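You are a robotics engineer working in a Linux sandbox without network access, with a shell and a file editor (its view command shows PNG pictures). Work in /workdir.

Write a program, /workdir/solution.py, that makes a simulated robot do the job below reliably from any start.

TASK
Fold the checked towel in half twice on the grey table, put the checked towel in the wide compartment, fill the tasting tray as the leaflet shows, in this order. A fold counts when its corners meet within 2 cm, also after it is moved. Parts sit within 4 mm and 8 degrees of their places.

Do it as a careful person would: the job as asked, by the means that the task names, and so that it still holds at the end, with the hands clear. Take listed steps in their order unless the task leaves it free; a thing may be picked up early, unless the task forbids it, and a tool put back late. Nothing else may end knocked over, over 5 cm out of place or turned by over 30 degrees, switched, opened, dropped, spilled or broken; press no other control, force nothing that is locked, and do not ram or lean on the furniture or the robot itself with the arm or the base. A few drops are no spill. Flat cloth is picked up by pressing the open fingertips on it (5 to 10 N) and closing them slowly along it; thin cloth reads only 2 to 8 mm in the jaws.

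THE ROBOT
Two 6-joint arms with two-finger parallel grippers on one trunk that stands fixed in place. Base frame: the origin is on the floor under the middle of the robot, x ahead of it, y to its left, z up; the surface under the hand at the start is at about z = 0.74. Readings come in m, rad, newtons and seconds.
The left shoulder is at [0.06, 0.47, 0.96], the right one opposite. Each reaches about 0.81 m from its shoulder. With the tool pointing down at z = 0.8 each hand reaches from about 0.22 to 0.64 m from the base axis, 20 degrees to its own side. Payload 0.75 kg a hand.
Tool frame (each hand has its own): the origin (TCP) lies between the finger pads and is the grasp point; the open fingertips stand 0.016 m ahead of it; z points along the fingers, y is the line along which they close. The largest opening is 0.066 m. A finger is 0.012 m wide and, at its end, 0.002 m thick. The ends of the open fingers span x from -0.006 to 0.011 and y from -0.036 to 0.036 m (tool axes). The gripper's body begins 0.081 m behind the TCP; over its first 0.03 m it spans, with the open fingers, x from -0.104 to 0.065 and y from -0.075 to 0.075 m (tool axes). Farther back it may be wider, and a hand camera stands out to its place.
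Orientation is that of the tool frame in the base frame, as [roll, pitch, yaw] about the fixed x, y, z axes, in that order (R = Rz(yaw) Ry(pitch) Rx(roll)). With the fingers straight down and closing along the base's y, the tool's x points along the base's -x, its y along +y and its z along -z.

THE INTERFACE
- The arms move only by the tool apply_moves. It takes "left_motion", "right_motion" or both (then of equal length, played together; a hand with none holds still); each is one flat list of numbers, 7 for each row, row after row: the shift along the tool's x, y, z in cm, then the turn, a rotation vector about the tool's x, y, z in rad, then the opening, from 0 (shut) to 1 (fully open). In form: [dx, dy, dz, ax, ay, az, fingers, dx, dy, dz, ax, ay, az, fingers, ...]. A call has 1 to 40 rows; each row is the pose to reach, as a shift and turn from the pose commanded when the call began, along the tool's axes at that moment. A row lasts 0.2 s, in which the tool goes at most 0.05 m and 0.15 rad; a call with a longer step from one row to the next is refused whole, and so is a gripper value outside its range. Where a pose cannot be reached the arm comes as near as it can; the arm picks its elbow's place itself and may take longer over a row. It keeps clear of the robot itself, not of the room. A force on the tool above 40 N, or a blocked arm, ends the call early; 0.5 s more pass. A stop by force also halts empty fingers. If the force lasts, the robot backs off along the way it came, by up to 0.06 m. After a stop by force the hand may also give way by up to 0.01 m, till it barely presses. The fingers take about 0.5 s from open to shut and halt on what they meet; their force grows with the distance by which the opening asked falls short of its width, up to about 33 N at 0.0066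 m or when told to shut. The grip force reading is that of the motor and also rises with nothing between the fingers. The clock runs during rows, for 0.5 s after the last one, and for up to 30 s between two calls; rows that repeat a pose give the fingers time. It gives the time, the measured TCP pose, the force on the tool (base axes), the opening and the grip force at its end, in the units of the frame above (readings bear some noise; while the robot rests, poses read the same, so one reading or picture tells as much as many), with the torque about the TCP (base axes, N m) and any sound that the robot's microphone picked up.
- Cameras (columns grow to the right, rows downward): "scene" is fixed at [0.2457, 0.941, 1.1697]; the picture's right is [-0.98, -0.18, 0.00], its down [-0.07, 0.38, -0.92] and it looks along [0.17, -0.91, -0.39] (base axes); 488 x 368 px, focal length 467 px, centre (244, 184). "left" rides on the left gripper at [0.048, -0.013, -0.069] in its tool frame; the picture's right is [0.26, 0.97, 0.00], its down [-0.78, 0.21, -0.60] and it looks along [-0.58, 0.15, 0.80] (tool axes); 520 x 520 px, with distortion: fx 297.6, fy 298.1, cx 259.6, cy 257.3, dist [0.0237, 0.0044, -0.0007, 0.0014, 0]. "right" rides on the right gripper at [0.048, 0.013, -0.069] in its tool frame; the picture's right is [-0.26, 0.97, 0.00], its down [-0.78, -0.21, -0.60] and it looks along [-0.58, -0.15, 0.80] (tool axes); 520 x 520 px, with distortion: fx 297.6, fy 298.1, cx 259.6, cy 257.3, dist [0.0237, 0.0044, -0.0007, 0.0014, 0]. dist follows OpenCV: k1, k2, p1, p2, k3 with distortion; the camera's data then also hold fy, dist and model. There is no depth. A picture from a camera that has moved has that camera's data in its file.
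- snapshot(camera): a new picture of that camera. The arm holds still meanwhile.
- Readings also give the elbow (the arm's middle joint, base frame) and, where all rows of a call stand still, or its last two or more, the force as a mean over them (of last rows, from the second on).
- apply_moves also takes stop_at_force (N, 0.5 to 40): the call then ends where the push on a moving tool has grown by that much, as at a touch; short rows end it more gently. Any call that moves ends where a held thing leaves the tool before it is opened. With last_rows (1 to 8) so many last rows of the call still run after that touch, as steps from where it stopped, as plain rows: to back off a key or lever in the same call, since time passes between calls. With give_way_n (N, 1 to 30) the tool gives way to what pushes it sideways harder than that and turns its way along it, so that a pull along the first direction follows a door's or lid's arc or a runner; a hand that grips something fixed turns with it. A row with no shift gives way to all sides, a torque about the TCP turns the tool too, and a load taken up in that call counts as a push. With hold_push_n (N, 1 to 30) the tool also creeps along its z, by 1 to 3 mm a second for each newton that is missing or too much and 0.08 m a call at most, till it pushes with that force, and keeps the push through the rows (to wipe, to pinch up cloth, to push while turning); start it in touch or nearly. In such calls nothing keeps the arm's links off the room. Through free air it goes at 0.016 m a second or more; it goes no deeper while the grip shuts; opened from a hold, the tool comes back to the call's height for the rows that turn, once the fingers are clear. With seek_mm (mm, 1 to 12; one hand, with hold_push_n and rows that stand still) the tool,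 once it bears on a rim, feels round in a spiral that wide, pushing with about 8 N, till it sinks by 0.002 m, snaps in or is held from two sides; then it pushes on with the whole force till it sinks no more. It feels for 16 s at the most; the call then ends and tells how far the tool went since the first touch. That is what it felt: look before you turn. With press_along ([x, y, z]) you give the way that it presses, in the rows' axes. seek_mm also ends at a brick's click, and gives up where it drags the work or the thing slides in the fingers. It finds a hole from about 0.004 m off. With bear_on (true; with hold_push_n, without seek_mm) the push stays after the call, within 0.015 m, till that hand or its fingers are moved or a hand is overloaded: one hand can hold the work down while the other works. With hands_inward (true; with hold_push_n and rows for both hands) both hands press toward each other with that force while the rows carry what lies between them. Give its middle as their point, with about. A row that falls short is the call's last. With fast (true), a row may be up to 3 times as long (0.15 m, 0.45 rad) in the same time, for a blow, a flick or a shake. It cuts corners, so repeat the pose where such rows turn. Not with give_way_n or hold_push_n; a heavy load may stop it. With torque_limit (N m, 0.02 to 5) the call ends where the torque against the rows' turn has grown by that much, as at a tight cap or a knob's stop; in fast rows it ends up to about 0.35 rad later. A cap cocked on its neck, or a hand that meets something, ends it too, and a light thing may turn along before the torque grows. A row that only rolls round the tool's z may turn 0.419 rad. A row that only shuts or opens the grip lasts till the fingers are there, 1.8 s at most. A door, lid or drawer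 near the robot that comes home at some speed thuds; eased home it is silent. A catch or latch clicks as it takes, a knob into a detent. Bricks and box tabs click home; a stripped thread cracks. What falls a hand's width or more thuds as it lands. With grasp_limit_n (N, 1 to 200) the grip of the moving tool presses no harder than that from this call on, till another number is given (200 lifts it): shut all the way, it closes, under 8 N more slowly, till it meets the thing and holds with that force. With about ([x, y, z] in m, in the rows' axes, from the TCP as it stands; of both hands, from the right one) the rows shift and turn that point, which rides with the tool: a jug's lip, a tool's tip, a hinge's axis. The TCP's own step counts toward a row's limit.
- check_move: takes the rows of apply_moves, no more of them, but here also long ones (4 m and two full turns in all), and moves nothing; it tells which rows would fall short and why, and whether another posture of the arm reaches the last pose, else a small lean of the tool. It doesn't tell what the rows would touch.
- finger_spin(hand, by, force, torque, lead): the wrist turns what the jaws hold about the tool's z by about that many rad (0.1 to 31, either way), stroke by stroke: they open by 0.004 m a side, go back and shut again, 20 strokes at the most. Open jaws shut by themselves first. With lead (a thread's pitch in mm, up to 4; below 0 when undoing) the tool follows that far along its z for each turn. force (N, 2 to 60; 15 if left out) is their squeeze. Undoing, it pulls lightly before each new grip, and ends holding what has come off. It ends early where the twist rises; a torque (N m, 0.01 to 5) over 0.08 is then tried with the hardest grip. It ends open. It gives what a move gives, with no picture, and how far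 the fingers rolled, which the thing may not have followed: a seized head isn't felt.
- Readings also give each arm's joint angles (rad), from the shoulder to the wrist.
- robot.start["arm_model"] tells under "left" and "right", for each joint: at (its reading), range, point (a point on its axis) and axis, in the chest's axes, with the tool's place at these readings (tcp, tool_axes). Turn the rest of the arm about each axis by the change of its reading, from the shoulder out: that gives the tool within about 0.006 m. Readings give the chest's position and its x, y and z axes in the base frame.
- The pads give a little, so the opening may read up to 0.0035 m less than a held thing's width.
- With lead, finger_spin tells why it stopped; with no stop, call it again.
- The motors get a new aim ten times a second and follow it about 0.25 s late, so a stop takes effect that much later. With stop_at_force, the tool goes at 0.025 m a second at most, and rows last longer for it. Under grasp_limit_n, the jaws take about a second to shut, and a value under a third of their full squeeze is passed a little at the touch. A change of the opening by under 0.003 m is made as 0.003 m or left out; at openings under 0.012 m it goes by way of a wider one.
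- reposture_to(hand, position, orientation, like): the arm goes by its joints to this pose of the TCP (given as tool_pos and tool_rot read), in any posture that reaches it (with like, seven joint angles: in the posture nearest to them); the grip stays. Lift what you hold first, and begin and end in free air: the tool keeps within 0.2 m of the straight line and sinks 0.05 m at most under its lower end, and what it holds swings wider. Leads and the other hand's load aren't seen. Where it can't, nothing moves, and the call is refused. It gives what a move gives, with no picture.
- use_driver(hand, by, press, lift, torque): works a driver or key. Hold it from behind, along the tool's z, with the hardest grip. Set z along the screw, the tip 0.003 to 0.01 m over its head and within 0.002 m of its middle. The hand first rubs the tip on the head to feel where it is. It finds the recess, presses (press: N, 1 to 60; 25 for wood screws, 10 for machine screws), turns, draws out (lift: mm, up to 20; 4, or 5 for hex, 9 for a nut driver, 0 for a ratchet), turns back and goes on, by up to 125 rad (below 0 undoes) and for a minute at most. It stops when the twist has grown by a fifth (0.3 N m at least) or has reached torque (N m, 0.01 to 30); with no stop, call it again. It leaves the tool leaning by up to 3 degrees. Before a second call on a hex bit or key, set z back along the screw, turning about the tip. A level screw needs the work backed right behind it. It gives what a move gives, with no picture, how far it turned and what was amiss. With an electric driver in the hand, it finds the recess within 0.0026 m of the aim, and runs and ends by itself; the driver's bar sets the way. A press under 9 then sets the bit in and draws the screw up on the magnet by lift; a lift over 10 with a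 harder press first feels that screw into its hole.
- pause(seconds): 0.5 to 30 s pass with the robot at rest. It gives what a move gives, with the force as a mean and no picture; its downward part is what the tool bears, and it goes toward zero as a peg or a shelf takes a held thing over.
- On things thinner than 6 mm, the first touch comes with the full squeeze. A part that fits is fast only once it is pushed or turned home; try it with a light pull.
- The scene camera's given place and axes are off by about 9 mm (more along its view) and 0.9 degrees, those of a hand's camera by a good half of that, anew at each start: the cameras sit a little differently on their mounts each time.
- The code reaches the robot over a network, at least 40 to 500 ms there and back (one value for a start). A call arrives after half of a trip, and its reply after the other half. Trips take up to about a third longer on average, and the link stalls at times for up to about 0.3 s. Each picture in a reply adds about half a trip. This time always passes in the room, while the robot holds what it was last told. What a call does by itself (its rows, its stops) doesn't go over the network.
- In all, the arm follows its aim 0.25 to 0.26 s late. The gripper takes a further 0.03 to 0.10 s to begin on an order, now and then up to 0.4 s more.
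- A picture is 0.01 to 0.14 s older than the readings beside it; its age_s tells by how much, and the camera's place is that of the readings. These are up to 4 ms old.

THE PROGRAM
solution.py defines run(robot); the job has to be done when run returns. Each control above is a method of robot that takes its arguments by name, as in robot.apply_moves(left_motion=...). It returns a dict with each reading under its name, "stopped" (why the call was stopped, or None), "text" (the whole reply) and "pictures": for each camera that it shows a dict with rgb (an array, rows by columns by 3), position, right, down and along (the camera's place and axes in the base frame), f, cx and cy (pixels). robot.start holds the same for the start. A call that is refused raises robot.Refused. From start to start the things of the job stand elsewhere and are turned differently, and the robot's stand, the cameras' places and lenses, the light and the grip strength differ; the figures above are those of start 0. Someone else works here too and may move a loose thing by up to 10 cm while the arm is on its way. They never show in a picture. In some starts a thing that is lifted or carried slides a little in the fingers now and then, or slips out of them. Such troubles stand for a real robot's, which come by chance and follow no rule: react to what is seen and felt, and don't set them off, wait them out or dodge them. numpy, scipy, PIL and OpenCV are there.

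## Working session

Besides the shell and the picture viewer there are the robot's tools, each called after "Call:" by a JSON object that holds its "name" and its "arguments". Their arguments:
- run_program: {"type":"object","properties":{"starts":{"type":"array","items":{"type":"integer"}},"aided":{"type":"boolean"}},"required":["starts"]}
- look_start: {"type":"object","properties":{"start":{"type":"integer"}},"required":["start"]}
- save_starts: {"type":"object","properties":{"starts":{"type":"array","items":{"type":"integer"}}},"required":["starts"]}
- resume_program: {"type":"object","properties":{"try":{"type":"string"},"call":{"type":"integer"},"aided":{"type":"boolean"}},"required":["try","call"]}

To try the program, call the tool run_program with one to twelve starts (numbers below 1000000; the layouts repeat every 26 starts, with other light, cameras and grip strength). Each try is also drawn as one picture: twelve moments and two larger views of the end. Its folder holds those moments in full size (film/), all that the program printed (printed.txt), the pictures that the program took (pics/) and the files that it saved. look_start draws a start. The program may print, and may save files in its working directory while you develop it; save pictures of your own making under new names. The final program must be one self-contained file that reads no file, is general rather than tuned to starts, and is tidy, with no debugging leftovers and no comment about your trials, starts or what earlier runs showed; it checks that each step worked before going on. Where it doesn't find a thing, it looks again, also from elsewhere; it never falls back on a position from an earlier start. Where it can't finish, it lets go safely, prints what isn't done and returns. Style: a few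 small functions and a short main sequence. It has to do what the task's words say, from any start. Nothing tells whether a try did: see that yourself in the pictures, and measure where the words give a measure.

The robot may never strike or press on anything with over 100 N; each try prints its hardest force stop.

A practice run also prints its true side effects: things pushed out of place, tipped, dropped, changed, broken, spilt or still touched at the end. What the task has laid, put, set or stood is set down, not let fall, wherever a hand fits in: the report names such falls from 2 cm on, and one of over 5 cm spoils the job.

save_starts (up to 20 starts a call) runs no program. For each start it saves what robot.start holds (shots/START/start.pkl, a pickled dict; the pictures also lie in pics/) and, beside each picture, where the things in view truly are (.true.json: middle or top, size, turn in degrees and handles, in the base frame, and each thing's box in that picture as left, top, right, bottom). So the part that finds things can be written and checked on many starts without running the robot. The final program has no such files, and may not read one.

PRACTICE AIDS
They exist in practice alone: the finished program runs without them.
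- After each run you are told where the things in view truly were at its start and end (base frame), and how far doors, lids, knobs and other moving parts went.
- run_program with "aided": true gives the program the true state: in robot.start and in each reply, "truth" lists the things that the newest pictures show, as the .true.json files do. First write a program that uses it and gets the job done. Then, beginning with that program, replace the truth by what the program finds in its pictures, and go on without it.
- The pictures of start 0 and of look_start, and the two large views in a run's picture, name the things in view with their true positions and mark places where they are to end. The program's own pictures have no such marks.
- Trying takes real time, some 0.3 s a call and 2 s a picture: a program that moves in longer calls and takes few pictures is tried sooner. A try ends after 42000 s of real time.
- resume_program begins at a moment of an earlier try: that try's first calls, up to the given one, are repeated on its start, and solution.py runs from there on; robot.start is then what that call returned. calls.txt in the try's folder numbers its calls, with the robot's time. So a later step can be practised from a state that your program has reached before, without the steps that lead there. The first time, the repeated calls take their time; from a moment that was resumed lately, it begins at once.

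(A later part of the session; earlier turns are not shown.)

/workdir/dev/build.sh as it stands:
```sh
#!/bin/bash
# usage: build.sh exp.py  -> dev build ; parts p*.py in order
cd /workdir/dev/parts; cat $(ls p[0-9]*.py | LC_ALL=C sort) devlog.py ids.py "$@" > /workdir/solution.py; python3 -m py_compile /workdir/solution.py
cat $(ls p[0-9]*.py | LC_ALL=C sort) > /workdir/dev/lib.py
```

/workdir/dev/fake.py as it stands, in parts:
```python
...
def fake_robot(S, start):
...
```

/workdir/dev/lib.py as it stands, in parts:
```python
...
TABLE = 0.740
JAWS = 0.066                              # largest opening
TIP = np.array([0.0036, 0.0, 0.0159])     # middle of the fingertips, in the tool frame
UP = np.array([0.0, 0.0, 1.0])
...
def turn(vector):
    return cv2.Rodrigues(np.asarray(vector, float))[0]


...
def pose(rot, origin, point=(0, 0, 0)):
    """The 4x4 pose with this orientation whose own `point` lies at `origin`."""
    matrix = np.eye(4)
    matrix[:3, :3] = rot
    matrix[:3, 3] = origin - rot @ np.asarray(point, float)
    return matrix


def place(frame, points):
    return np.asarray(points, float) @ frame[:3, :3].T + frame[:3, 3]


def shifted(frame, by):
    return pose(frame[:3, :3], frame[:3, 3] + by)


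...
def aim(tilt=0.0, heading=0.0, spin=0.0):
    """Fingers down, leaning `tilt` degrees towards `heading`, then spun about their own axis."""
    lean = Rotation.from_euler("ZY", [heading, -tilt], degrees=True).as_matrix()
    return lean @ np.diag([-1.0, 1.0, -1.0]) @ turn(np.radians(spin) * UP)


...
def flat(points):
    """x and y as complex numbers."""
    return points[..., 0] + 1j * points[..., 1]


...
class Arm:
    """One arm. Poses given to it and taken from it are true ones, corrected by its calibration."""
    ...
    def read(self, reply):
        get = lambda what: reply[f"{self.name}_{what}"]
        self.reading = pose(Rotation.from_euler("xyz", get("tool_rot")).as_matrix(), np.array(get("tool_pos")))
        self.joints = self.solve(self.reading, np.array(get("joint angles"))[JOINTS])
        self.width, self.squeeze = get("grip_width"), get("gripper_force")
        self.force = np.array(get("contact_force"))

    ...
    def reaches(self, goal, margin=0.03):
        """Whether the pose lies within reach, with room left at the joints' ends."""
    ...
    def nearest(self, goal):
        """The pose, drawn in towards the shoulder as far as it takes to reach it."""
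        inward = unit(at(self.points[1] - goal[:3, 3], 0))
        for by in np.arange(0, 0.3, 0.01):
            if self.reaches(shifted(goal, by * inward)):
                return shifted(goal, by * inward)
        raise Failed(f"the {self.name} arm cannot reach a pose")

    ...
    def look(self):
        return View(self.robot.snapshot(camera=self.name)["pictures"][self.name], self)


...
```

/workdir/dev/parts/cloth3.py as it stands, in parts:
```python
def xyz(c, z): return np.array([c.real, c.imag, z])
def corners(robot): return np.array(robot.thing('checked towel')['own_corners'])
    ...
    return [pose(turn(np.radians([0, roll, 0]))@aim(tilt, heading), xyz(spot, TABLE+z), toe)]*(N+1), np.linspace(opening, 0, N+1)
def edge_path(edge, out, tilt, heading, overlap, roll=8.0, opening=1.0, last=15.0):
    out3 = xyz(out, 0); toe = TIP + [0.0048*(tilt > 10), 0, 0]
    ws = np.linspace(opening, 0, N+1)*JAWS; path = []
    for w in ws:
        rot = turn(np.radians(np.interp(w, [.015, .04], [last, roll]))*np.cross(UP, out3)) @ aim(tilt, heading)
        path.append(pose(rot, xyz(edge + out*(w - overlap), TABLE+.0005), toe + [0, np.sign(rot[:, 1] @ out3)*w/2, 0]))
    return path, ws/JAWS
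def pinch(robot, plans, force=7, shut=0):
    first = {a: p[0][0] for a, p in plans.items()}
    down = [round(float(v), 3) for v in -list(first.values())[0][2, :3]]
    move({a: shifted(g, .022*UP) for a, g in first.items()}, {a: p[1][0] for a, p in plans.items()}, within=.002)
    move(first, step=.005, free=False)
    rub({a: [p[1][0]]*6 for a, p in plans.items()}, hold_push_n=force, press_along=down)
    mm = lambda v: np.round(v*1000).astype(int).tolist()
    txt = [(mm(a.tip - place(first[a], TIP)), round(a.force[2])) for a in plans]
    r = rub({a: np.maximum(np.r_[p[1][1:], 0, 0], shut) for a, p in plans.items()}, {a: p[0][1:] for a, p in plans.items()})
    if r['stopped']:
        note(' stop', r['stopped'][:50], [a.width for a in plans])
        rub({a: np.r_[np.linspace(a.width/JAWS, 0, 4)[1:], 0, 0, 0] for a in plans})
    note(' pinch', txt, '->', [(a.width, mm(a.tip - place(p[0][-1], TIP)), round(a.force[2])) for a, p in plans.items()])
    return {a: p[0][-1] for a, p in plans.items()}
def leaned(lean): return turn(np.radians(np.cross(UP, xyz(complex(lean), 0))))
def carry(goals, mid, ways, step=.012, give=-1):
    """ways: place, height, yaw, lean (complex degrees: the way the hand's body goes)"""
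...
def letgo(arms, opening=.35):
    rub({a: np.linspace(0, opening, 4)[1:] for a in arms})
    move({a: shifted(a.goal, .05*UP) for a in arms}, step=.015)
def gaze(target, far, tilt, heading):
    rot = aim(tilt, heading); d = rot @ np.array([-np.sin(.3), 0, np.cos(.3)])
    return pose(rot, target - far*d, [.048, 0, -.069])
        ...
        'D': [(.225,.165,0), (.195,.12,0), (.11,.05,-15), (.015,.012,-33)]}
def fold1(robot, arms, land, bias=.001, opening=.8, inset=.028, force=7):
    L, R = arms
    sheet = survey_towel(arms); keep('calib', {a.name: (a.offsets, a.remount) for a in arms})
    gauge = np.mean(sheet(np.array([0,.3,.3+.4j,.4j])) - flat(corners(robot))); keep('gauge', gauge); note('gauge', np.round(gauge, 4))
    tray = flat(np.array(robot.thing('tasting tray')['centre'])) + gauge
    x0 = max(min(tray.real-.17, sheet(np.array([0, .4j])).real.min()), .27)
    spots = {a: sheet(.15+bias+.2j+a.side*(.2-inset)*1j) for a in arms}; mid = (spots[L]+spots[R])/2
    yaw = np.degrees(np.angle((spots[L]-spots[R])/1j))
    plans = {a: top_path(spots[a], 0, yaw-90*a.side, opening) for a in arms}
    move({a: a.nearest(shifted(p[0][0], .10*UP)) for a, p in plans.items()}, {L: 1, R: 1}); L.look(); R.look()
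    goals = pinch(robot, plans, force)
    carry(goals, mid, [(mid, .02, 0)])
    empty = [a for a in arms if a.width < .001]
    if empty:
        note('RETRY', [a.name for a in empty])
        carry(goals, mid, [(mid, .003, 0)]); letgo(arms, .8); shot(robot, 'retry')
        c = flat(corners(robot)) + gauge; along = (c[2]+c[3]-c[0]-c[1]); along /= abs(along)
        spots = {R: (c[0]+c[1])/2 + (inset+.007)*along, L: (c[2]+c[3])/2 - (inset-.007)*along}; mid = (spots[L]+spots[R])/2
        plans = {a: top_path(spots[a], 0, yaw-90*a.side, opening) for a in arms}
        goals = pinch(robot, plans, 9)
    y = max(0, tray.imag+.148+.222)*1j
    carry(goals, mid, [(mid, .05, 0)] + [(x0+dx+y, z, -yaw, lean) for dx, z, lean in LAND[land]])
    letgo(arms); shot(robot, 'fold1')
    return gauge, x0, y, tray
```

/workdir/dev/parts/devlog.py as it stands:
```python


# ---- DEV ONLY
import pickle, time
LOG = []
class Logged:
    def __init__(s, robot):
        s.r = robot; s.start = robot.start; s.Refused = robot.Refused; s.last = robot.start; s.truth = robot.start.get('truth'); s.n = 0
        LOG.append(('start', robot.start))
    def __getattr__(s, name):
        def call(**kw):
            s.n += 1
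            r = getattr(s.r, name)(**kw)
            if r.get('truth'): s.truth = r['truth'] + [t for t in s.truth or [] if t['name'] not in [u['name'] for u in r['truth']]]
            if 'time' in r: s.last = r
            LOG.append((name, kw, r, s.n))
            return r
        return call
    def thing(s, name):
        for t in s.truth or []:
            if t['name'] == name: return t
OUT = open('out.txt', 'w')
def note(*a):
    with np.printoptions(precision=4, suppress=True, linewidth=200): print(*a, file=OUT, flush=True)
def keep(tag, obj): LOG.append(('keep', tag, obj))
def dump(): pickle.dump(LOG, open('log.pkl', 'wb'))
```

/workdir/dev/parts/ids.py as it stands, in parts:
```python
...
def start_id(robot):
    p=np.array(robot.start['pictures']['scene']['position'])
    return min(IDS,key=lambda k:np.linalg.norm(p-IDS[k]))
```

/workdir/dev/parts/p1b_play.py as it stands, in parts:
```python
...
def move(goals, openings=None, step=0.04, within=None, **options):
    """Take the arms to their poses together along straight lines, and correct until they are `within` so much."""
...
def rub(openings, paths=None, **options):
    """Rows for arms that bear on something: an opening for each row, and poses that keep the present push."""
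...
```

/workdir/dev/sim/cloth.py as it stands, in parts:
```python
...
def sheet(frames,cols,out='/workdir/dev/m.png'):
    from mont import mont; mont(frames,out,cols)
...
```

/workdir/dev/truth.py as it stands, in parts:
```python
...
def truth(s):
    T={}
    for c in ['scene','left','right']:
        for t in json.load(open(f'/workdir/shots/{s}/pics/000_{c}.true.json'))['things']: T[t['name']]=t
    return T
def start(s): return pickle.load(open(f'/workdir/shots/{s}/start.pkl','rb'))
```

View /workdir/dev/m.png

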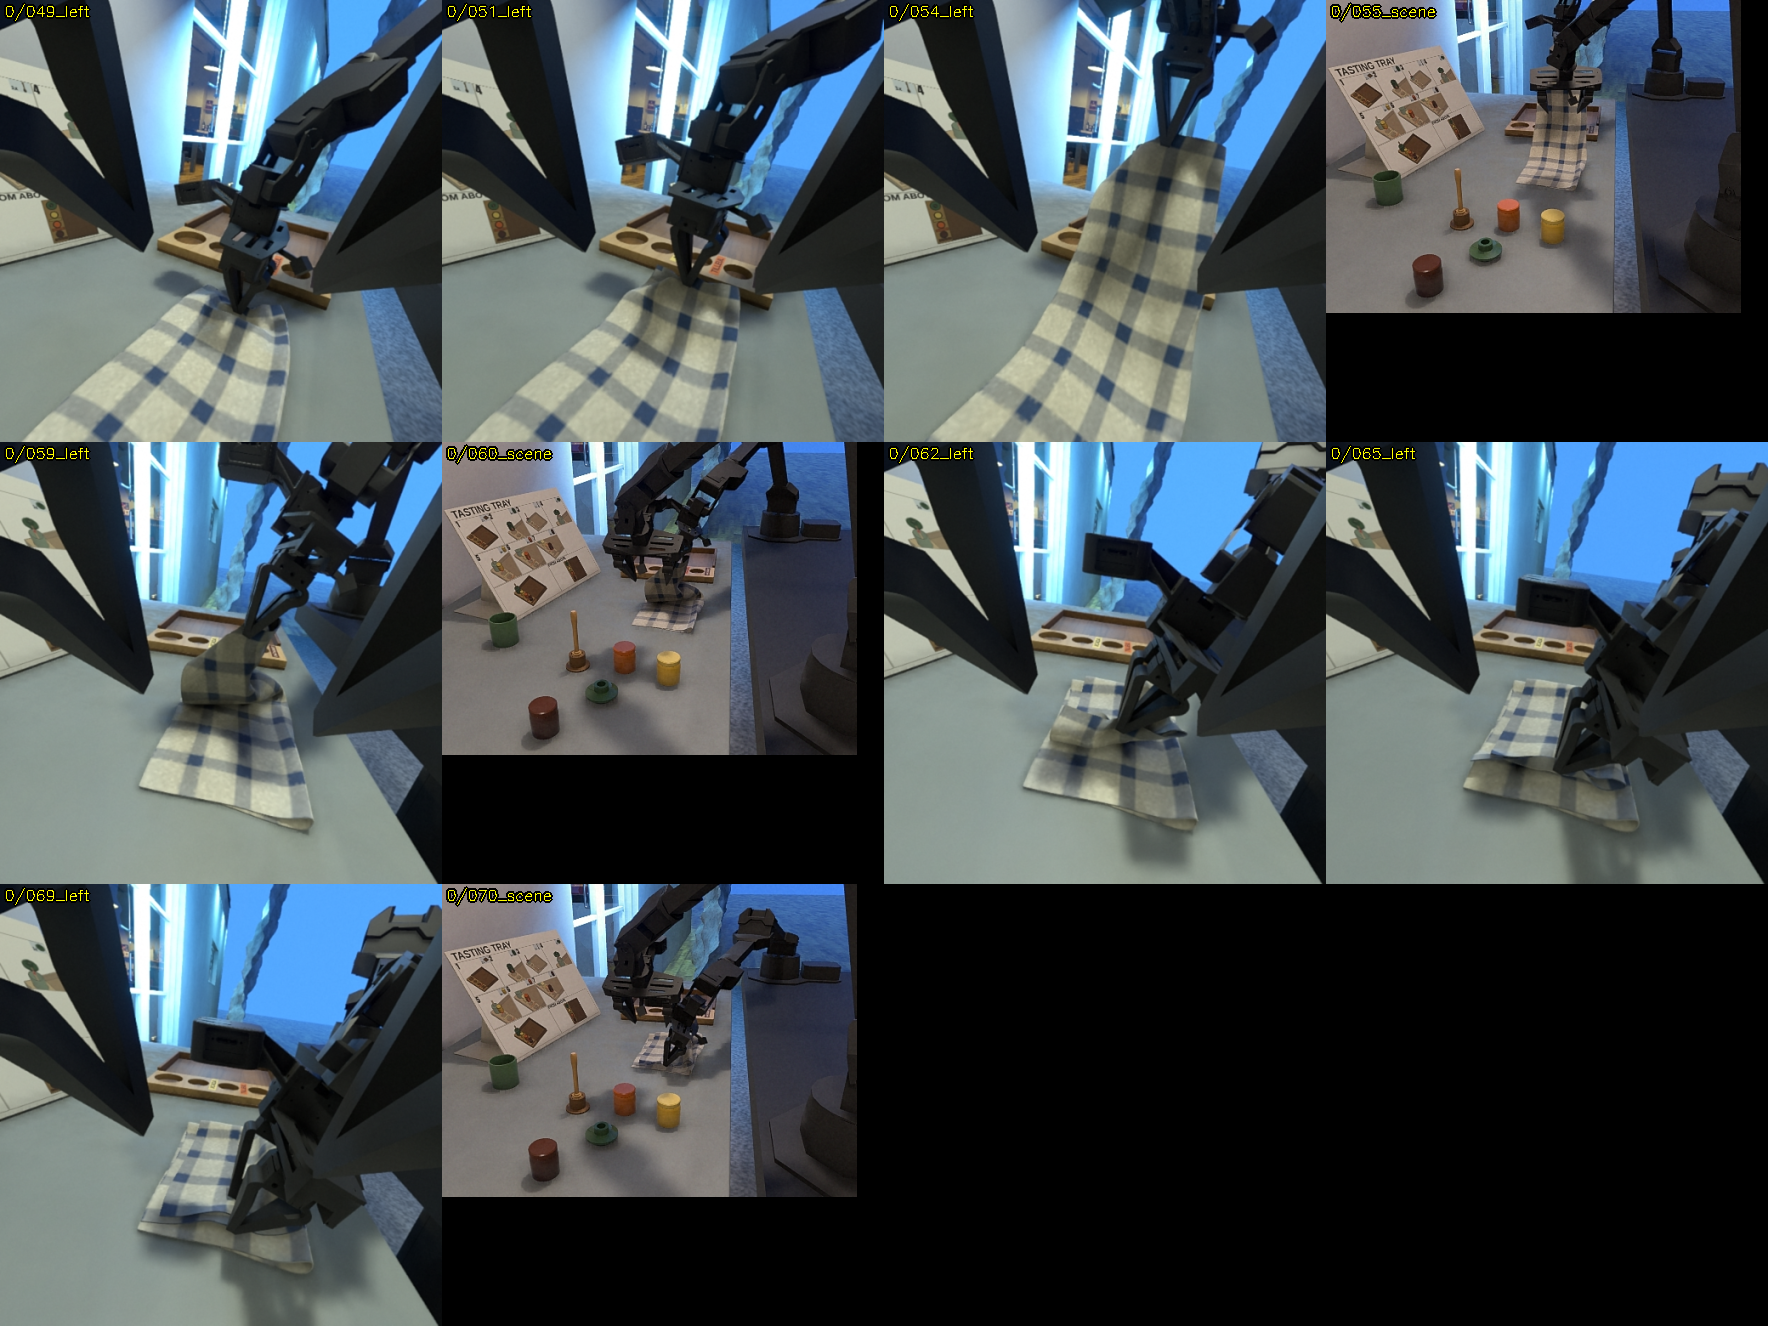

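```bash
cd /workdir/dev; cat dry11.py fake.py; cat parts/p2_view.py parts/p3_towel.py parts/p4_survey.py
```

```text
import os,sys; sys.path.insert(0,'/workdir'); os.makedirs('/tmp/dry',exist_ok=True)
from fake import *; from truth import *
os.chdir('/tmp/dry'); import solution as S
S.SAG=S.SAG*0; S.SLACK=S.SLACK*0
for s in (map(int,sys.argv[1:]) if sys.argv[1:] else S.VARS):
    st=start(s); T=truth(s); T.setdefault('tasting tray',dict(name='tasting tray',centre=[.41,-.355,.755])); st['truth']=list(T.values()); c=S.flat(np.array(T['checked towel']['own_corners']))
    S.survey_towel=lambda arms: (lambda p: c[0]+p*(c[1]-c[0])/abs(c[1]-c[0]))
    tr=T['tasting tray']['centre']; x0=max(min(tr[0]-.17,c.real.min()),.27); y=max(0,tr[1]+.37)
    def shot(robot,tag):
        t=robot.thing('checked towel')
        if tag=='fold1': t['own_corners']=[[x0+.15,y-.2,.74]]*2+[[x0+.15,y+.2,.74]]*2
        if tag=='fold2': t['own_corners']=[[max(tr[0]-.14,.29)+.19,tr[1]+.32,.74]]*4; t['centre']=[0,tr[1]+.25,0]
    S.shot=shot; S.note=lambda *a: print(*a) if 'Trace' in str(a) or 'Failed' in str(a) else None
    r=fake_robot(S,st); S.run(r); print(s,round(r.t),round(x0,3),round(y,3))
"""Dry run of solution.py against a kinematic fake (no pictures): catches typos and reach problems."""
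import sys, numpy as np, pickle, importlib.util, os, copy
from scipy.spatial.transform import Rotation
def fake_robot(S, start):
    class Fake:
        class Refused(Exception): pass
        def __init__(s):
            s.start=start; s.arms={n:S.Arm(s,n) for n in('left','right')}; s.state={k:v for k,v in start.items()}; s.t=0
        def apply_moves(s, **kw):
            for n,a in s.arms.items():
                rows=kw.get(n+'_motion')
                if rows is None: continue
                rows=np.array(rows).reshape(-1,7); assert len(rows)<=40
                base=a.forward(a.joints)[0]; prev=np.eye(4)
                for r in rows:
                    f=S.pose(S.turn(r[3:6]),r[:3]/100)
                    assert S.norm(f[:3,3]-prev[:3,3])<.05 and S.norm(S.angle_of(prev[:3,:3].T@f[:3,:3]))<.15, 'step'
                    prev=f; a.joints=a.solve(base@f,a.joints)
                T=a.forward(a.joints)[0]; j=np.zeros(7); j[S.JOINTS]=a.joints
                s.state.update({n+'_tool_pos':T[:3,3],n+'_tool_rot':Rotation.from_matrix(T[:3,:3]).as_euler('xyz'),n+'_joint angles':j,n+'_grip_width':max(.002,rows[-1,6]*.066)})
            s.t+=len(rows if rows is not None else np.array(kw['left_motion']).reshape(-1,7))*.2+.7
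            return dict(s.state,stopped=None,time=s.t)
        def snapshot(s,camera): return dict(pictures=start['pictures'])
    return Fake()


# ---------------------------------------------------------------- pictures

def camera_pose(picture):
    axes = np.array([picture["right"], picture["down"], picture["along"]], float).T
    return pose(turn(angle_of(axes)), np.array(picture["position"], float))


class View:
    """A picture of a hand's camera, with the true pose of the camera and the tool."""

    def __init__(self, picture, arm):
        self.rgb, self.arm = picture["rgb"], arm
        self.lens = np.array([[picture["f"], 0, picture["cx"]], [0, picture["fy"], picture["cy"]], [0, 0, 1.0]])
        self.distortion = np.array(picture["dist"], float)
        self.joints, self.reading, self.width = arm.joints, arm.reading, arm.width
        self.stated = camera_pose(picture)
        self.logs = cv2.GaussianBlur(np.log(self.rgb.astype(np.float32) + 25), (0, 0), 0.8)
        self.update()

    def update(self, offsets=None):
        """Work out the true poses from the arm's calibration."""
        arm = self.arm
        self.tool = arm.correction(self.joints, arm.offsets if offsets is None else offsets) @ self.reading
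        self.camera = self.tool @ arm.mount @ arm.remount

    def project(self, points, camera=None):
        camera = self.camera if camera is None else camera
        local = (np.asarray(points, float) - camera[:3, 3]) @ camera[:3, :3]
        x, y = (np.clip(local[..., k] / np.maximum(local[..., 2], 1e-3), -3, 3) for k in (0, 1))
        k1, k2, p1, p2, _ = self.distortion
        r2 = x * x + y * y
        radial = 1 + k1 * r2 + k2 * r2 * r2
        bent = np.stack([x * radial + 2 * p1 * x * y + p2 * (r2 + 2 * x * x),
                         y * radial + p1 * (r2 + 2 * y * y) + 2 * p2 * x * y], -1)
        return bent * np.diag(self.lens)[:2] + self.lens[:2, 2]

    def rays(self, pixels):
        flat = cv2.undistortPoints(np.asarray(pixels, float).reshape(-1, 1, 2), self.lens, self.distortion)
        return np.c_[flat[:, 0], np.ones(len(flat))] @ self.camera[:3, :3].T

    def ground(self, pixels, z):
        """Where these pixels lie if they are at height z."""
        rays, eye = self.rays(pixels), self.camera[:3, 3]
        return eye + rays * ((z - eye[2]) / np.minimum(rays[:, 2], -1e-3))[:, None]

    def clear(self, margin=8):
        """Mask of the pixels that the hand's own fingers leave free."""
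        mask = np.zeros(self.rgb.shape[:2], np.uint8)
        for side in (-1, 1):
            shape = FINGER_HULL * [1, side, 1] + [0, side * self.width / 2, 0]
            shape = (shape[:, None] + (shape[None] - shape[:, None]) * np.linspace(0, 1, 5)[:, None, None, None])
            outline = self.project(place(self.tool, shape.reshape(-1, 3)))
            cv2.fillConvexPoly(mask, cv2.convexHull(outline.astype(np.int32)), 1)
        mask[[0, -1]] = mask[:, [0, -1]] = 1
        return cv2.dilate(mask, cv2.getStructuringElement(cv2.MORPH_ELLIPSE, (2 * margin + 1,) * 2)) == 0

    def plan(self, grid, image):
        """`image` as it appears at the 3-D points of `grid`."""
        pixels = self.project(grid).astype(np.float32)
        return cv2.remap(image, pixels[..., 0], pixels[..., 1], cv2.INTER_LINEAR)

    def edges(self, pixels, normals, span):
        """For each pixel, how far along its normal the strongest edge nearby lies, and its strength."""
        along = np.arange(-span - 1, span + 1.01, 0.5)
        across = normals[:, ::-1] * [-1, 1]
        profile = 0
        for aside in (-1.5, 0, 1.5):
            spots = (pixels[:, None] + across[:, None] * aside + normals[:, None] * along[:, None]).astype(np.float32)
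            profile += cv2.remap(self.logs, spots[..., 0], spots[..., 1], cv2.INTER_LINEAR,
                                 borderMode=cv2.BORDER_REPLICATE) / 3
        slope = norm(profile[:, 2:] - profile[:, :-2])
        before, here, after, along = slope[:, :-2], slope[:, 1:-1], slope[:, 2:], along[2:-2]
        score = np.where((here >= before) & (here >= after), here, 0) * np.exp(-0.8 * (along / span) ** 2)
        best = np.arange(len(pixels)), score.argmax(1)
        a, b, c = before[best], here[best], after[best]
        return along[best[1]] + np.clip(0.25 * (a - c) / np.minimum(a - 2 * b + c, -1e-6), -0.25, 0.25), score[best]

    def outline(self, points, tangents):
        """Pixels and picture normals of points on 3-D edges."""
        pixels = self.project(points)
        return pixels, unit(self.project(points + 1e-4 * tangents) - pixels)[:, ::-1] * [1, -1]

    def fit(self, shape, start, spread, spans, mask=None):
        """Move the numbers of `shape` (giving edge points and tangents) until it lies on the picture's edges.

        `spread` tells how far each number may be off. Gives the numbers and the share of points that fit.
        """
        start, spread = np.array(start, float), np.array(spread, float)
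        numbers, share = start.copy(), 0.0
        for span in spans:
            pixels, normals = self.outline(*shape(numbers))
            seen = inside(np.ones(self.rgb.shape[:2], bool) if mask is None else mask, pixels)
            if seen.sum() < 12:
                return numbers, 0.0
            pixels, normals = pixels[seen], normals[seen]
            gaps, strength = self.edges(pixels, normals, span)
            slopes = np.stack([((self.project(shape(numbers + 1e-3 * step)[0][seen]) - pixels) * normals).sum(1)
                               for step in np.diag(spread)], 1) * 1e3
            change, noise = np.zeros(len(start)), 0.25 * span
            for _ in range(5):
                weights = (strength > 0.02) / (noise ** 2 + (gaps - slopes @ change) ** 2) / 4
                change = np.linalg.solve(slopes.T @ (slopes * weights[:, None]) + np.eye(len(start)),
                                         slopes.T @ (gaps * weights) - (numbers - start) / spread)
            numbers = numbers + change * spread
            share = np.mean((abs(gaps - slopes @ change) < 0.9) & (strength > 0.02))
        return numbers, share


def inside(mask, pixels):
    """Which pixels lie on the mask."""
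    cols, rows = np.moveaxis(np.round(pixels).astype(int), -1, 0)
    within = (cols >= 0) & (rows >= 0) & (cols < mask.shape[1]) & (rows < mask.shape[0])
    return within & mask[rows * within, cols * within]


def segment(start, end, count):
    start, end = np.array(start, float), np.array(end, float)
    return start + (end - start) * ((np.arange(count) + 0.5) / count)[:, None], np.tile(unit(end - start), (count, 1))


def joined(edges):
    return tuple(np.vstack(part) for part in zip(*edges))


def moved(frame, edges):
    return place(frame, edges[0]), edges[1] @ frame[:3, :3].T


def table_grid(low, high, z, cell):
    x, y = np.meshgrid(np.arange(low[0], high[0], cell), np.arange(low[1], high[1], cell), indexing="ij")
    return np.stack([x, y, np.full_like(x, z)], -1)


# ---------------------------------------------------------------- calibration

FINGER_HULL = np.array([[0.0084, 0, 0.016], [-0.0013, 0, 0.016], [0.0084, 0.0025, 0.016], [-0.0213, 0.0052, -0.04],
                        [0.0156, 0.0176, -0.02], [0.021, 0.031, -0.04], [0.021, 0.0052, -0.04],
                        [-0.026, 0.006, -0.06], [0.021, 0.031, -0.06]])
CLOTH = TABLE + 0.002     # height of the flat towel's face
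CHECK = 0.05              # spacing of its dark squares


def finger_edges(width):
    """The outline of both fingertips in the tool frame."""
    edges = []
    for side in (-1, 1):
        corner = lambda x, y, z: (x, side * (width / 2 - 0.0002 + y), z)
        edges += [segment(corner(0.0074, 0, 0.0159), corner(-0.0003, 0, 0.0159), 10),
                  segment(corner(-0.00125, 0, 0.0159), corner(-0.0213, 0.0054, -0.04), 20),
                  segment(corner(0.0084, 0.0023, 0.0159), corner(0.0156, 0.0176, -0.02), 20)]
    return joined(edges)


def calibrate_mount(views):
    """Find how the camera sits on its hand from where the open fingers appear in its pictures."""
    view, arm = views[0], views[0].arm
    own = view.logs
    view.logs = np.mean([v.logs for v in views], 0)
    edges = moved(np.linalg.inv(arm.mount), finger_edges(view.width))
    shape = lambda six: moved(view.camera @ np.linalg.inv(nudge(six)), edges)
    steps = np.arange(-0.016, 0.0161, 0.001)
    shifts = np.stack(np.meshgrid(steps[6:-6], steps[6:-6], steps), -1).reshape(-1, 3)
    pixels, normals = view.project(edges[0] - shifts[:, None], np.eye(4)), view.outline(*shape(np.zeros(6)))[1]
    grey = cv2.GaussianBlur(view.logs.max(2), (0, 0), 1.5)
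    sides = [cv2.remap(grey, *np.moveaxis(pixels + way * normals, -1, 0).astype(np.float32), cv2.INTER_LINEAR,
                       borderMode=cv2.BORDER_REPLICATE) for way in (-4, 4)]
    start = np.r_[0, 0, 0, shifts[np.minimum(abs(sides[0] - sides[1]), 0.6).mean(1).argmax()]]
    six, share = view.fit(shape, start, [0.006] * 3 + [0.005] * 3, (8, 6, 4, 3, 3))
    view.logs = own
    if share < 0.6:
        raise Failed(f"the {arm.name} camera does not show its fingers")
    arm.remount = nudge(six)
    for v in views:
        v.update()


def dark_squares(view, z=CLOTH):
    """Pixels of the towel's dark blue squares, taken to lie at height z."""
    foot, cell = view.camera[:2, 3], 0.001
    reach = min(0.42, 1.7 * (view.camera[2, 3] - z))
    grid = table_grid(foot - reach, foot + reach, z, cell)
    logs, seen = view.plan(grid, view.logs), view.plan(grid, view.clear().astype(np.float32)) > 0.99
    seen &= (grid - view.camera[:3, 3]) @ view.camera[:3, 2] > 0.03
    blob = lambda image: cv2.GaussianBlur(image, (0, 0), 3.0)
    ring = lambda image: cv2.GaussianBlur(image, (0, 0), 9.0)
    red, blue = logs[..., 0].copy(), logs[..., 2] - logs[..., 0]
    score, tint = ring(red) - blob(red), blob(blue) - ring(blue)
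    peaks = (score == ndimage.maximum_filter(score, 21)) & (score > 0.12) & (tint > 0.05)
    peaks &= ndimage.minimum_filter(seen, 27, mode="constant")
    sharp, spots = cv2.GaussianBlur(blue - red, (0, 0), 1.0), []
    for i, j in np.argwhere(peaks):
        patch = sharp[i - 11:i + 12, j - 11:j + 12]
        top, rim = np.median(patch[8:15, 8:15]), np.percentile(np.r_[patch[[0, -1]].ravel(), patch[:, [0, -1]].ravel()], 85)
        weight = np.clip((patch - rim) / max(top - rim, 1e-3) * 4 - 1.5, 0, 1)
        if 110 < weight.sum() < 290:
            spots.append(grid[i, j] + np.r_[(np.array(ndimage.center_of_mass(weight)) - 11) * cell, 0])
    return view.project(np.reshape(spots, (-1, 3)))


def number_squares(spots):
    """Row and column of each of these squares in their largest patch (nan for strays); all as complex numbers."""
    gaps = spots[None] - spots[:, None]
    near = abs(abs(gaps) - CHECK) < 0.013
    gaps = gaps * np.exp(-1j * np.angle(np.sum(gaps[near] ** 4)) / 4) / CHECK
    steps = np.round(gaps)
    linked = near & (abs(gaps - steps) < 0.25)
    numbers = np.full(len(spots), np.nan, complex)
    if linked.any():
        queue = [linked.sum(1).argmax()]
        numbers[queue[0]] = 0
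        for known in queue:
            for other in np.flatnonzero(linked[known] & np.isnan(numbers)):
                numbers[other] = numbers[known] + steps[known, other]
                queue.append(other)
    return numbers


def means(values, groups):
    return (np.bincount(groups, values.real) + 1j * np.bincount(groups, values.imag)) / np.bincount(groups)


def calibrate_joints(arms, views):
    """Find the joints' offsets that make all pictures agree on the flat towel's squares.

    Gives the squares' rows and columns, their places, and how often each was seen.
    """
    sightings = []
    for view in views:
        pixels = dark_squares(view)
        numbers = number_squares(flat(view.ground(pixels, CLOTH))) if len(pixels) > 5 else np.array([np.nan])
        if np.isfinite(numbers).sum() > 5:
            sightings.append((view, pixels[np.isfinite(numbers)], numbers[np.isfinite(numbers)]))
    if any(sum(view.arm is arm for view, _, _ in sightings) < 4 for arm in arms):
        raise Failed("the towel is not to be seen")
    mounts = [arm.remount for arm in arms]
    which = np.concatenate([np.full(len(pixels), k) for k, (_, pixels, _) in enumerate(sightings)])
    numbers = np.concatenate([numbers for _, _, numbers in sightings])

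    def spots(guess):
        for arm, mount, nine in zip(arms, mounts, guess.reshape(-1, 9)):
            tips = place(np.linalg.inv(arm.mount @ mount), TIP)
            arm.offsets = nine[:6] * np.radians([1, 1, 1, 2, 2, 2])
            arm.remount = mount @ pose(turn(0.005 * nine[6:]), tips, tips)
        for view in views:
            view.update()
        return np.concatenate([flat(view.ground(pixels, CLOTH)) for view, pixels, _ in sightings])

    def off_grid(places, numbers, groups):
        """How far squares lie off a regular grid that each group may shift; and that grid's step."""
        places, numbers = places - means(places, groups)[groups], numbers - means(numbers, groups)[groups]
        step = CHECK * np.exp(1j * np.angle(np.vdot(numbers, places)))
        return places - step * numbers, step

    guess, _ = best_fit(lambda guess: off_grid(spots(guess), numbers, which)[0].view(float) / 0.005, 9 * len(arms), 3)
    places = spots(guess)
    places /= off_grid(places, numbers, which)[1]
    origin = np.angle(np.exp(2j * np.pi * places.view(float).reshape(-1, 2)).sum(0)).view(complex) / (2 * np.pi)
    keys, square = np.unique(np.round(places - origin), return_inverse=True)
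    noise = np.concatenate([0.0002 + 0.001 * norm(view.ground(pixels, CLOTH) - view.camera[:3, 3])
                            for view, pixels, _ in sightings])

    def residuals(guess):
        places = spots(guess)
        middles = means(places, square)
        return np.r_[(places - middles[square]) / noise,
                     off_grid(middles, keys, np.zeros(len(keys), int))[0] / 0.005].view(float)

    guess, left = best_fit(residuals, 9 * len(arms), 7)
    if np.percentile(abs(left), 90) > 3:
        raise Failed("the pictures of the towel do not agree")
    return keys, means(spots(guess), square), np.bincount(square)


# ---------------------------------------------------------------- the towel

TOWEL = 0.30 + 0.40j      # its length away from the robot and across; places on it are complex numbers as well


def stripes_at(views, sheet, spots, across):
    """How much darker the towel is on these spots of its stripes than `across` from them."""
    contrasts = []
    for view in views:
        clear = view.clear()
        trios = [view.project(np.c_[p.real, p.imag, np.full(len(p), CLOTH)])
                 for p in (sheet(spots + way * across) for way in (0, -1, 1))]
        seen = np.all([inside(clear, pixels) for pixels in trios], 0)
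        on, one, other = (view.logs[tuple(np.round(pixels[seen]).astype(int).T[::-1])][:, 0] for pixels in trios)
        contrasts += list(np.minimum(one, other) - on)
    return np.median(contrasts) if contrasts else 0.0


def smooth_map(sources, targets, reach=0.07):
    """A smooth function through the plane that takes the sources to the targets."""
    def mapping(spots):
        out = []
        for spot in np.ravel(spots):
            gaps = sources - spot
            weights = 1 / (1 + (abs(gaps) / reach) ** 3)
            basis = np.c_[np.ones(len(gaps)), gaps.real, gaps.imag] * weights[:, None]
            out.append(np.linalg.lstsq(basis, targets * weights, rcond=None)[0][0])
        return np.reshape(out, np.shape(spots))
    return mapping


def map_towel(views, keys, places, counts):
    """A function from places on the flat towel (0 is its near right corner) to places on the table."""
    size = np.round(TOWEL / CHECK)
    within = lambda first: ((keys - first).real >= 0) & ((keys - first).real < size.real) & \
                           ((keys - first).imag >= 0) & ((keys - first).imag < size.imag)
    first = max((a + 1j * b for a in set(keys.real) for b in set(keys.imag)), key=lambda f: counts[within(f)].sum())
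    good = within(first)
    if len(set(keys[good].real)) < size.real or len(set(keys[good].imag)) < size.imag:
        raise Failed("only a part of the towel is to be seen")
    spots = (keys[good] - first) * CHECK
    sheet, margin = smooth_map(spots, places[good]), 0
    for along, across, length, count in ((1, 1j, TOWEL.real, size.imag), (1j, 1, TOWEL.imag, size.real)):
        row = across * CHECK * np.arange(1, count - 1)
        before, after = (stripes_at(views, sheet, row + along * beyond, across * CHECK / 2)
                         for beyond in (-CHECK / 2, length - CHECK / 2))
        margin += along * (0.007 if after > before else CHECK - 0.007)
    return smooth_map(spots + margin, places[good])


def survey_towel(arms):
    """Look at the towel from several sides with both hands, calibrate the arms on it, and map it."""
    def look_from(tilt, heading, ahead, aside, z):
        spot = lambda arm: at([centre.real + ahead, centre.imag + arm.side * aside], z)
        move({arm: arm.nearest(pose(aim(tilt, -arm.side * heading), spot(arm))) for arm in arms})
        return [arm.look() for arm in arms]

    centre = 0.45 + 0j
    views = look_from(-15, 0, -0.12, 0.14, 1.0)
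    spots = np.concatenate([flat(view.ground(dark_squares(view), CLOTH)) for view in views])
    if len(spots) > 10:
        centre = np.clip(np.median(spots.real), 0.36, 0.54) + 1j * np.clip(np.median(spots.imag), -0.05, 0.05)
    for station in ((-10, -25, -0.10, 0.12, 0.91), (25, 30, -0.08, 0.13, 0.90), (-10, 95, 0.03, 0.22, 0.94),
                    (20, 75, -0.04, 0.36, 0.95), (-20, 30, -0.06, 0.15, 0.93)):
        views += look_from(*station)
    for arm in arms:
        calibrate_mount([view for view in views if view.arm is arm])
    sheet = map_towel(views, *calibrate_joints(arms, views))
    for arm in arms:
        arm.goal = arm.tool
    return sheet
```

```bash
cd /workdir/dev; python3 - <<'E'
s=open('parts/cloth3.py').read()
a=s.index('def edge_path'); b=s.index('def pinch')
s=s[:a]+'''def edge_path(edge, out, tilt, heading, overlap, high=.004, opening=1.0, last=15.0, floor=0):
    """outer finger on the table, inner finger standing `high` above it, `overlap` inside the edge"""
    out3 = xyz(out, 0); toe = TIP + [0.0048*(tilt > 10), 0, 0]
    ws = np.linspace(opening, 0, N+1)*JAWS; path = []
    for w in ws:
        roll = np.arcsin(min(high/max(w, 1e-6), np.sin(np.radians(last))))
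        rot = turn(roll*np.cross(UP, out3)) @ aim(tilt, heading)
        path.append(pose(rot, xyz(edge + out*(w*np.cos(roll) - overlap), TABLE+floor+.0005), toe + [0, np.sign(rot[:, 1] @ out3)*w/2, 0]))
    return path, ws/JAWS
'''+s[b:]
s=s.replace("def fold1(robot, arms, land, bias=.001,","def fold1(robot, arms, land, bias=(0, .004),")
s=s.replace("sheet(.15+bias+.2j+","sheet(.15+bias[a is R]+.2j+")
s=s.replace("x0 = max(min(tray.real-.17, sheet(np.array([0, .4j])).real.min()), .27)","x0 = tray.real-.135")
s=s.replace("spots = {R: (c[0]+c[1])/2 + (inset+.007)*along,","spots = {R: (c[0]+c[1])/2 + bias[1] + (inset+.007)*along,")
open('parts/cloth4.py','w').write(s)
E
cat > parts/exp12.py <<'E'
#  bias, flip (overlap, high, opening, inset, lean), transfer (kind, overlap, high, opening, lift)
B1, B2, B3 = (0, .004), (-.001, .006), (.001, .002)
VARS = {0:(B1,(.050,.004,1,.070,0),('spine',.040,.008,.9,.09)), 1:(B2,(.050,.0055,1,.070,25),('spine',.030,.008,.8,.17)),
        2:(B3,(.043,.004,.9,.070,25),('end',.050,.008,1,.23)), 4:(B1,(.050,.007,1,.055,25),('crease',.040,.008,.9,.12)),
        7:(B2,(.036,.0055,.85,.070,25),('twist',.040,.008,.9,.07)), 8:(B3,(.050,.0055,1,.055,0),('end',.050,.010,1,.23)),
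        10:(B1,(.043,.0055,.9,.070,25),('spine',.050,.010,1,.17)), 11:(B2,(.050,.004,1,.055,25),('twist',.030,.008,.8,.09)),
        12:(B3,(.036,.004,.85,.055,25),('crease',.030,.008,.8,.23)), 16:(B1,(.043,.007,.9,.070,0),('end',.040,.008,.9,.23)),
        3:(B2,(.050,.0055,1,.070,15),('spine',.030,.010,.8,.09)), 9:(B1,(.043,.0055,.9,.055,15),('spine',.040,.008,.9,.17))}
def edge_pinch(robot, R, edge, out, tilt, heading, overlap, high, opening, least, last=15):
    for more in (0, .002):
        plan = edge_path(edge, out, tilt, heading, overlap, high+more, opening, last)
        goals = pinch(robot, {R: plan}, 7)
        if R.width >= least or more: break
        rub({R: np.linspace(0, opening, N+1)[1:]}, {R: [R.goal@np.linalg.inv(plan[0][-1])@g for g in plan[0][-2::-1]]})
        move({R: shifted(R.goal, .025*UP)}, step=.015); shot(robot, 'again')
    return goals
def flip(robot, arms, gauge, tray, overlap, high, opening, inset, lean):
    L, R = arms
    c = flat(corners(robot)) + gauge
    out = (c[0]+c[1]-c[2]-c[3]); out /= abs(out); yaw = np.degrees(np.angle(out*1j))
    end = (c[0]+c[1])/2 - inset*out*1j; yE = tray.imag+.148+.215
    tilt = next(t for t in range(0, 42, 3) if t > 38 or R.reaches(pose(leaned(lean*.7j)@aim(t, 0), np.array([end.real+.01, yE, .76]), TIP)))
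    note('tilt', tilt)
    move({R: shifted(edge_path(end, out, tilt, yaw, overlap)[0][0], .05*UP), L: L.nearest(gaze(xyz(end+.30j, .745), .26, 10, -60))}, {L: 1, R: 1})
    goals = edge_pinch(robot, R, end, out, tilt, yaw, overlap, high, opening, .0026)
    mid = flat(place(goals[R], TIP)); drag = (c[2]+c[3]).imag/2 - yE; x = mid.real + ((c[2]+c[3]-c[0]-c[1]).real/2 if 0 else 0)
    back = x + (yE-.325+overlap)*1j
    carry(goals, mid, [(mid+.01j, .06, 0), (mid-.02j, .19, 0), (back, .19, 0), (x+(yE-.20)*1j, .17, 0, 15j)], step=.02)
    move({L: L.nearest(gaze(xyz(end.real+(yE-.03)*1j, .745), .28, 25, -75))}); L.look(); shot(robot, 'top')
    c = flat(corners(robot)) + gauge; left = (c[2]+c[3])/2 - inset; note('left end', np.round(left, 3), round(yE, 3))
    if lean: move({L: shifted(L.goal, np.array([0, .10, .03]))})
    lean = (15+lean)*1j; goal = left-(overlap-.012)*1j
    carry(goals, mid, [(goal-.095j, .105, 0, (15j+lean)/2), (goal-.025j, .04, 0, lean), (goal-.004j, .014, 0, lean)], give=-1j); L.look(); shot(robot, 'down')
    c = flat(corners(robot)) + gauge; d = (c[2]+c[3]-c[0]-c[1])/2 - .005j
    if .004 < abs(d) < .04:
        carry(goals, mid, [(goal-.004j+d, .014, 0, lean)], give=-1j); shot(robot, 'down2')
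    rub({R: [.2, .4, .6, .6]})
    move({R: shifted(R.goal, np.array([0, -.003, .04]))}, step=.015)
    move({R: pose(aim(-5, 0), xyz(left-.12j-.03, .89))}, {R: 1}); L.look(); R.look(); shot(robot, 'fold2')
    move({L: L.nearest(gaze(xyz(tray+.15j, .78), .42, 40, -75))})
def transfer(robot, arms, gauge, tray, kind, overlap, high, opening, lift):
    L, R = arms
    c = flat(corners(robot)) + gauge; home = tray-.041j; k = c.mean()
    def grab(edge, out, heading, tilt=0):
        move({R: shifted(edge_path(edge, out, tilt, heading, overlap, high, opening)[0][0], .06*UP)}); R.look()
        goals = edge_pinch(robot, R, edge, out, tilt, heading, overlap, high, opening, .0026, 22)
        return goals, flat(place(goals[R], TIP))
    if kind == 'twist':
        centre = k-.075-.095j; to = tray.real + (tray.imag+.148+.11)*1j
        g = pose(aim(0, 0), xyz(centre, TABLE+.007), TIP); move({R: shifted(g, .04*UP)}); move({R: g}, step=.006, free=False)
        rub({R: [1]*5}, hold_push_n=5)
        via = [pose(aim(0, 90*t), xyz(centre+(to-centre)*t+.035j*np.sin(np.pi*t), TABLE+.007), TIP) for t in np.linspace(0, 1, 25)[1:]]
        rub({R: [1]*24}, {R: via}, hold_push_n=5); move({R: shifted(R.tool, .06*UP)}, step=.015); R.look(); shot(robot, 'twisted')
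        k = flat(corners(robot)).mean() + gauge
        goals, mid = grab(k+.095-.147j, -1j, 0)
        end = home-(.075-overlap)*1j
        carry(goals, mid, [(mid, lift, 0), (end+.06j, lift, 0)], step=.015); L.look(); shot(robot, 'over')
        carry(goals, mid, [(end, .022, 0)], step=.015)
    elif kind == 'spine':
        goals, mid = grab(k-.147-.095j, -1, 90); end = home-(.075-overlap)*1j
        carry(goals, mid, [(mid+.01, .04, 0), (mid+.04, lift, 0)], give=1, step=.015); L.look(); shot(robot, 'hang')
        if lift > .15:
            carry(goals, mid, [(home+.17j, lift+.01, 0, 20), (home+.13j, lift+.01, 90, 20j)], step=.02)
            carry(goals, mid, [(home+.07j, .11, 90, 10j), (end+.05j, .07, 90)], step=.015)
        else:
            pivot = mid+.11
            carry(goals, mid, [(pivot-.085*np.exp(1j*t), lift, np.degrees(t)) for t in (.5, 1.0)] + [(home+.15j, lift, 90), (end+.06j, lift, 90)], step=.015)
        L.look(); shot(robot, 'over'); carry(goals, mid, [(end, .022, 90)], step=.015)
    elif kind == 'end':
        goals, mid = grab(k-.06, 1j, 0, 30); end = home-.10+overlap+.015j
        carry(goals, mid, [(mid-.01j, .04, 0), (mid-.06j, .15, 0, -15j), (mid-.12j, lift, 0, -20j)], give=-1j, step=.015); L.look(); shot(robot, 'hang')
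        goals = {R: goals[R]}
        carry(goals, mid, [(home+.13+.015j, lift, 90, 20)], give=1j, step=.02)
        carry(goals, mid, [(home+.125+.015j, .15, 90, 15), (end+.07, .07, 90, 5), (end, .022, 90)], give=1j, step=.015)
    else:
        goals, mid = grab(k-.075-.192j, -1j, 0); end = home+.10-overlap
        carry(goals, mid, [(mid+.01j, .04, 0), (mid+.03j, lift, 0, 15j*(lift > .2))], step=.015); L.look(); shot(robot, 'hang')
        if lift > .2: carry(goals, mid, [(home-.11, lift, 90, -20), (home-.105, .15, 90, -15)], step=.02)
        else: carry(goals, mid, [(home-.10+.05j, lift, 0), (home-.07-.04j, lift, 45), (home-.01-.03j, lift, 85)], step=.015)
        carry(goals, mid, [(end-.04, .07, 90, -5), (end, .022, 90)], step=.015)
    shot(robot, 'laid')
    letgo([R], .5); move({R: pose(aim(-15, 0), xyz(home-.08, .93))}, {R: 1}); R.look(); shot(robot, 'end')
def run(robot):
    sid = start_id(robot); robot = Logged(robot)
    arms = L, R = Arm(robot, 'left'), Arm(robot, 'right')
    v = VARS[sid]; note(sid, v)
    try:
        gauge, x0, y, tray = fold1(robot, arms, 'B', v[0])
        move({a: a.nearest(pose(aim(-10, -45*a.side), xyz(x0+.03+y+a.side*.17j, .90))) for a in arms}, {L: 1, R: 1}); L.look(); R.look()
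        if max(abs(np.diff(flat(corners(robot))))[[0, 2]]) > .04: return
        flip(robot, arms, gauge, tray, *v[1])
        c = flat(corners(robot))
        if abs(c-c.mean()).max() < .04: transfer(robot, arms, gauge, tray, *v[2])
    except (Failed, robot.Refused) as e:
        import traceback; note(traceback.format_exc()[-700:])
    finally:
        dump()
E
cat > dry12.py <<'E'
import os,sys; sys.path.insert(0,'/workdir'); os.makedirs('/tmp/dry',exist_ok=True)
from fake import *; from truth import *
os.chdir('/tmp/dry'); import solution as S
S.SAG=S.SAG*0; S.SLACK=S.SLACK*0
for s in (map(int,sys.argv[1:]) if sys.argv[1:] else S.VARS):
    st=start(s); T=truth(s); T.setdefault('tasting tray',dict(name='tasting tray',centre=[.41,-.355,.755])); st['truth']=list(T.values()); c=S.flat(np.array(T['checked towel']['own_corners']))
    S.survey_towel=lambda arms: (lambda p: c[0]+p*(c[1]-c[0])/abs(c[1]-c[0]))
    tr=T['tasting tray']['centre']; x0=tr[0]-.135; y=max(0,tr[1]+.37); yE=tr[1]+.363
    def shot(robot,tag):
        t=robot.thing('checked towel')
        if tag=='fold1': t['own_corners']=[[x0+.15,y-.2,.74]]*2+[[x0+.15,y+.2,.74]]*2
        if tag=='top': t['own_corners']=[[x0+.15,yE,.74]]*4
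        if tag=='twisted': t['own_corners']=[[tr[0]-.095,tr[1]+.258+.075,.74]]*4
    S.shot=shot; S.note=lambda *a: print(*a) if 'Trace' in str(a) or 'Failed' in str(a) or a[0]=='tilt' else None
    r=fake_robot(S,st); S.run(r); print(s,round(r.t),round(x0,3),round(y,3))
E
sed -i 's/max(.002,rows/max(.003,rows/' fake.py; ./build.sh cloth4.py exp12.py; python3 dry12.py
```

```text
tilt 0
0 97 0.275 0.015
tilt 15
1 97 0.275 0.015
tilt 15
2 93 0.275 0.015
tilt 21
4 91 0.275 0.015
tilt 15
7 99 0.275 0.015
tilt 0
8 91 0.275 0.015
tilt 15
10 101 0.275 0.015
tilt 21
11 99 0.275 0.015
tilt 21
12 91 0.275 0.015
tilt 0
16 90 0.275 0.015
tilt 15
3 98 0.325 0.015
tilt 21
9 96 0.325 0.015
```

```bash
cd /workdir/dev; python3 - <<'E'
s=open('parts/exp12.py').read()
s=s.replace("if lean: move({L: shifted(L.goal, np.array([0, .10, .03]))})","move({L: shifted(L.goal, np.array([0, .11 if lean else .06, .02]))})")
s=s.replace("move({L: L.nearest(gaze(xyz(tray+.15j, .78), .42, 40, -75))})","move({L: L.nearest(gaze(xyz(tray+.15j+.04, .78), .56, 48, -80))})")
s=s.replace("goals, mid = grab(k-.06, 1j, 0, 30);","move({L: shifted(L.goal, np.array([0, .06, 0]))}); goals, mid = grab(k-.06, 1j, 0, 30);")
open('parts/exp12.py','w').write(s)
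E
./build.sh cloth4.py exp12.py; python3 dry12.py | tr '\n' ';'
```

```text
tilt 0;0 98 0.275 0.015;tilt 15;1 97 0.275 0.015;tilt 15;2 94 0.275 0.015;tilt 21;4 91 0.275 0.015;tilt 15;7 99 0.275 0.015;tilt 0;8 94 0.275 0.015;tilt 15;10 101 0.275 0.015;tilt 21;11 99 0.275 0.015;tilt 21;12 91 0.275 0.015;tilt 0;16 93 0.275 0.015;tilt 15;3 98 0.325 0.015;tilt 21;9 96 0.325 0.015;
```

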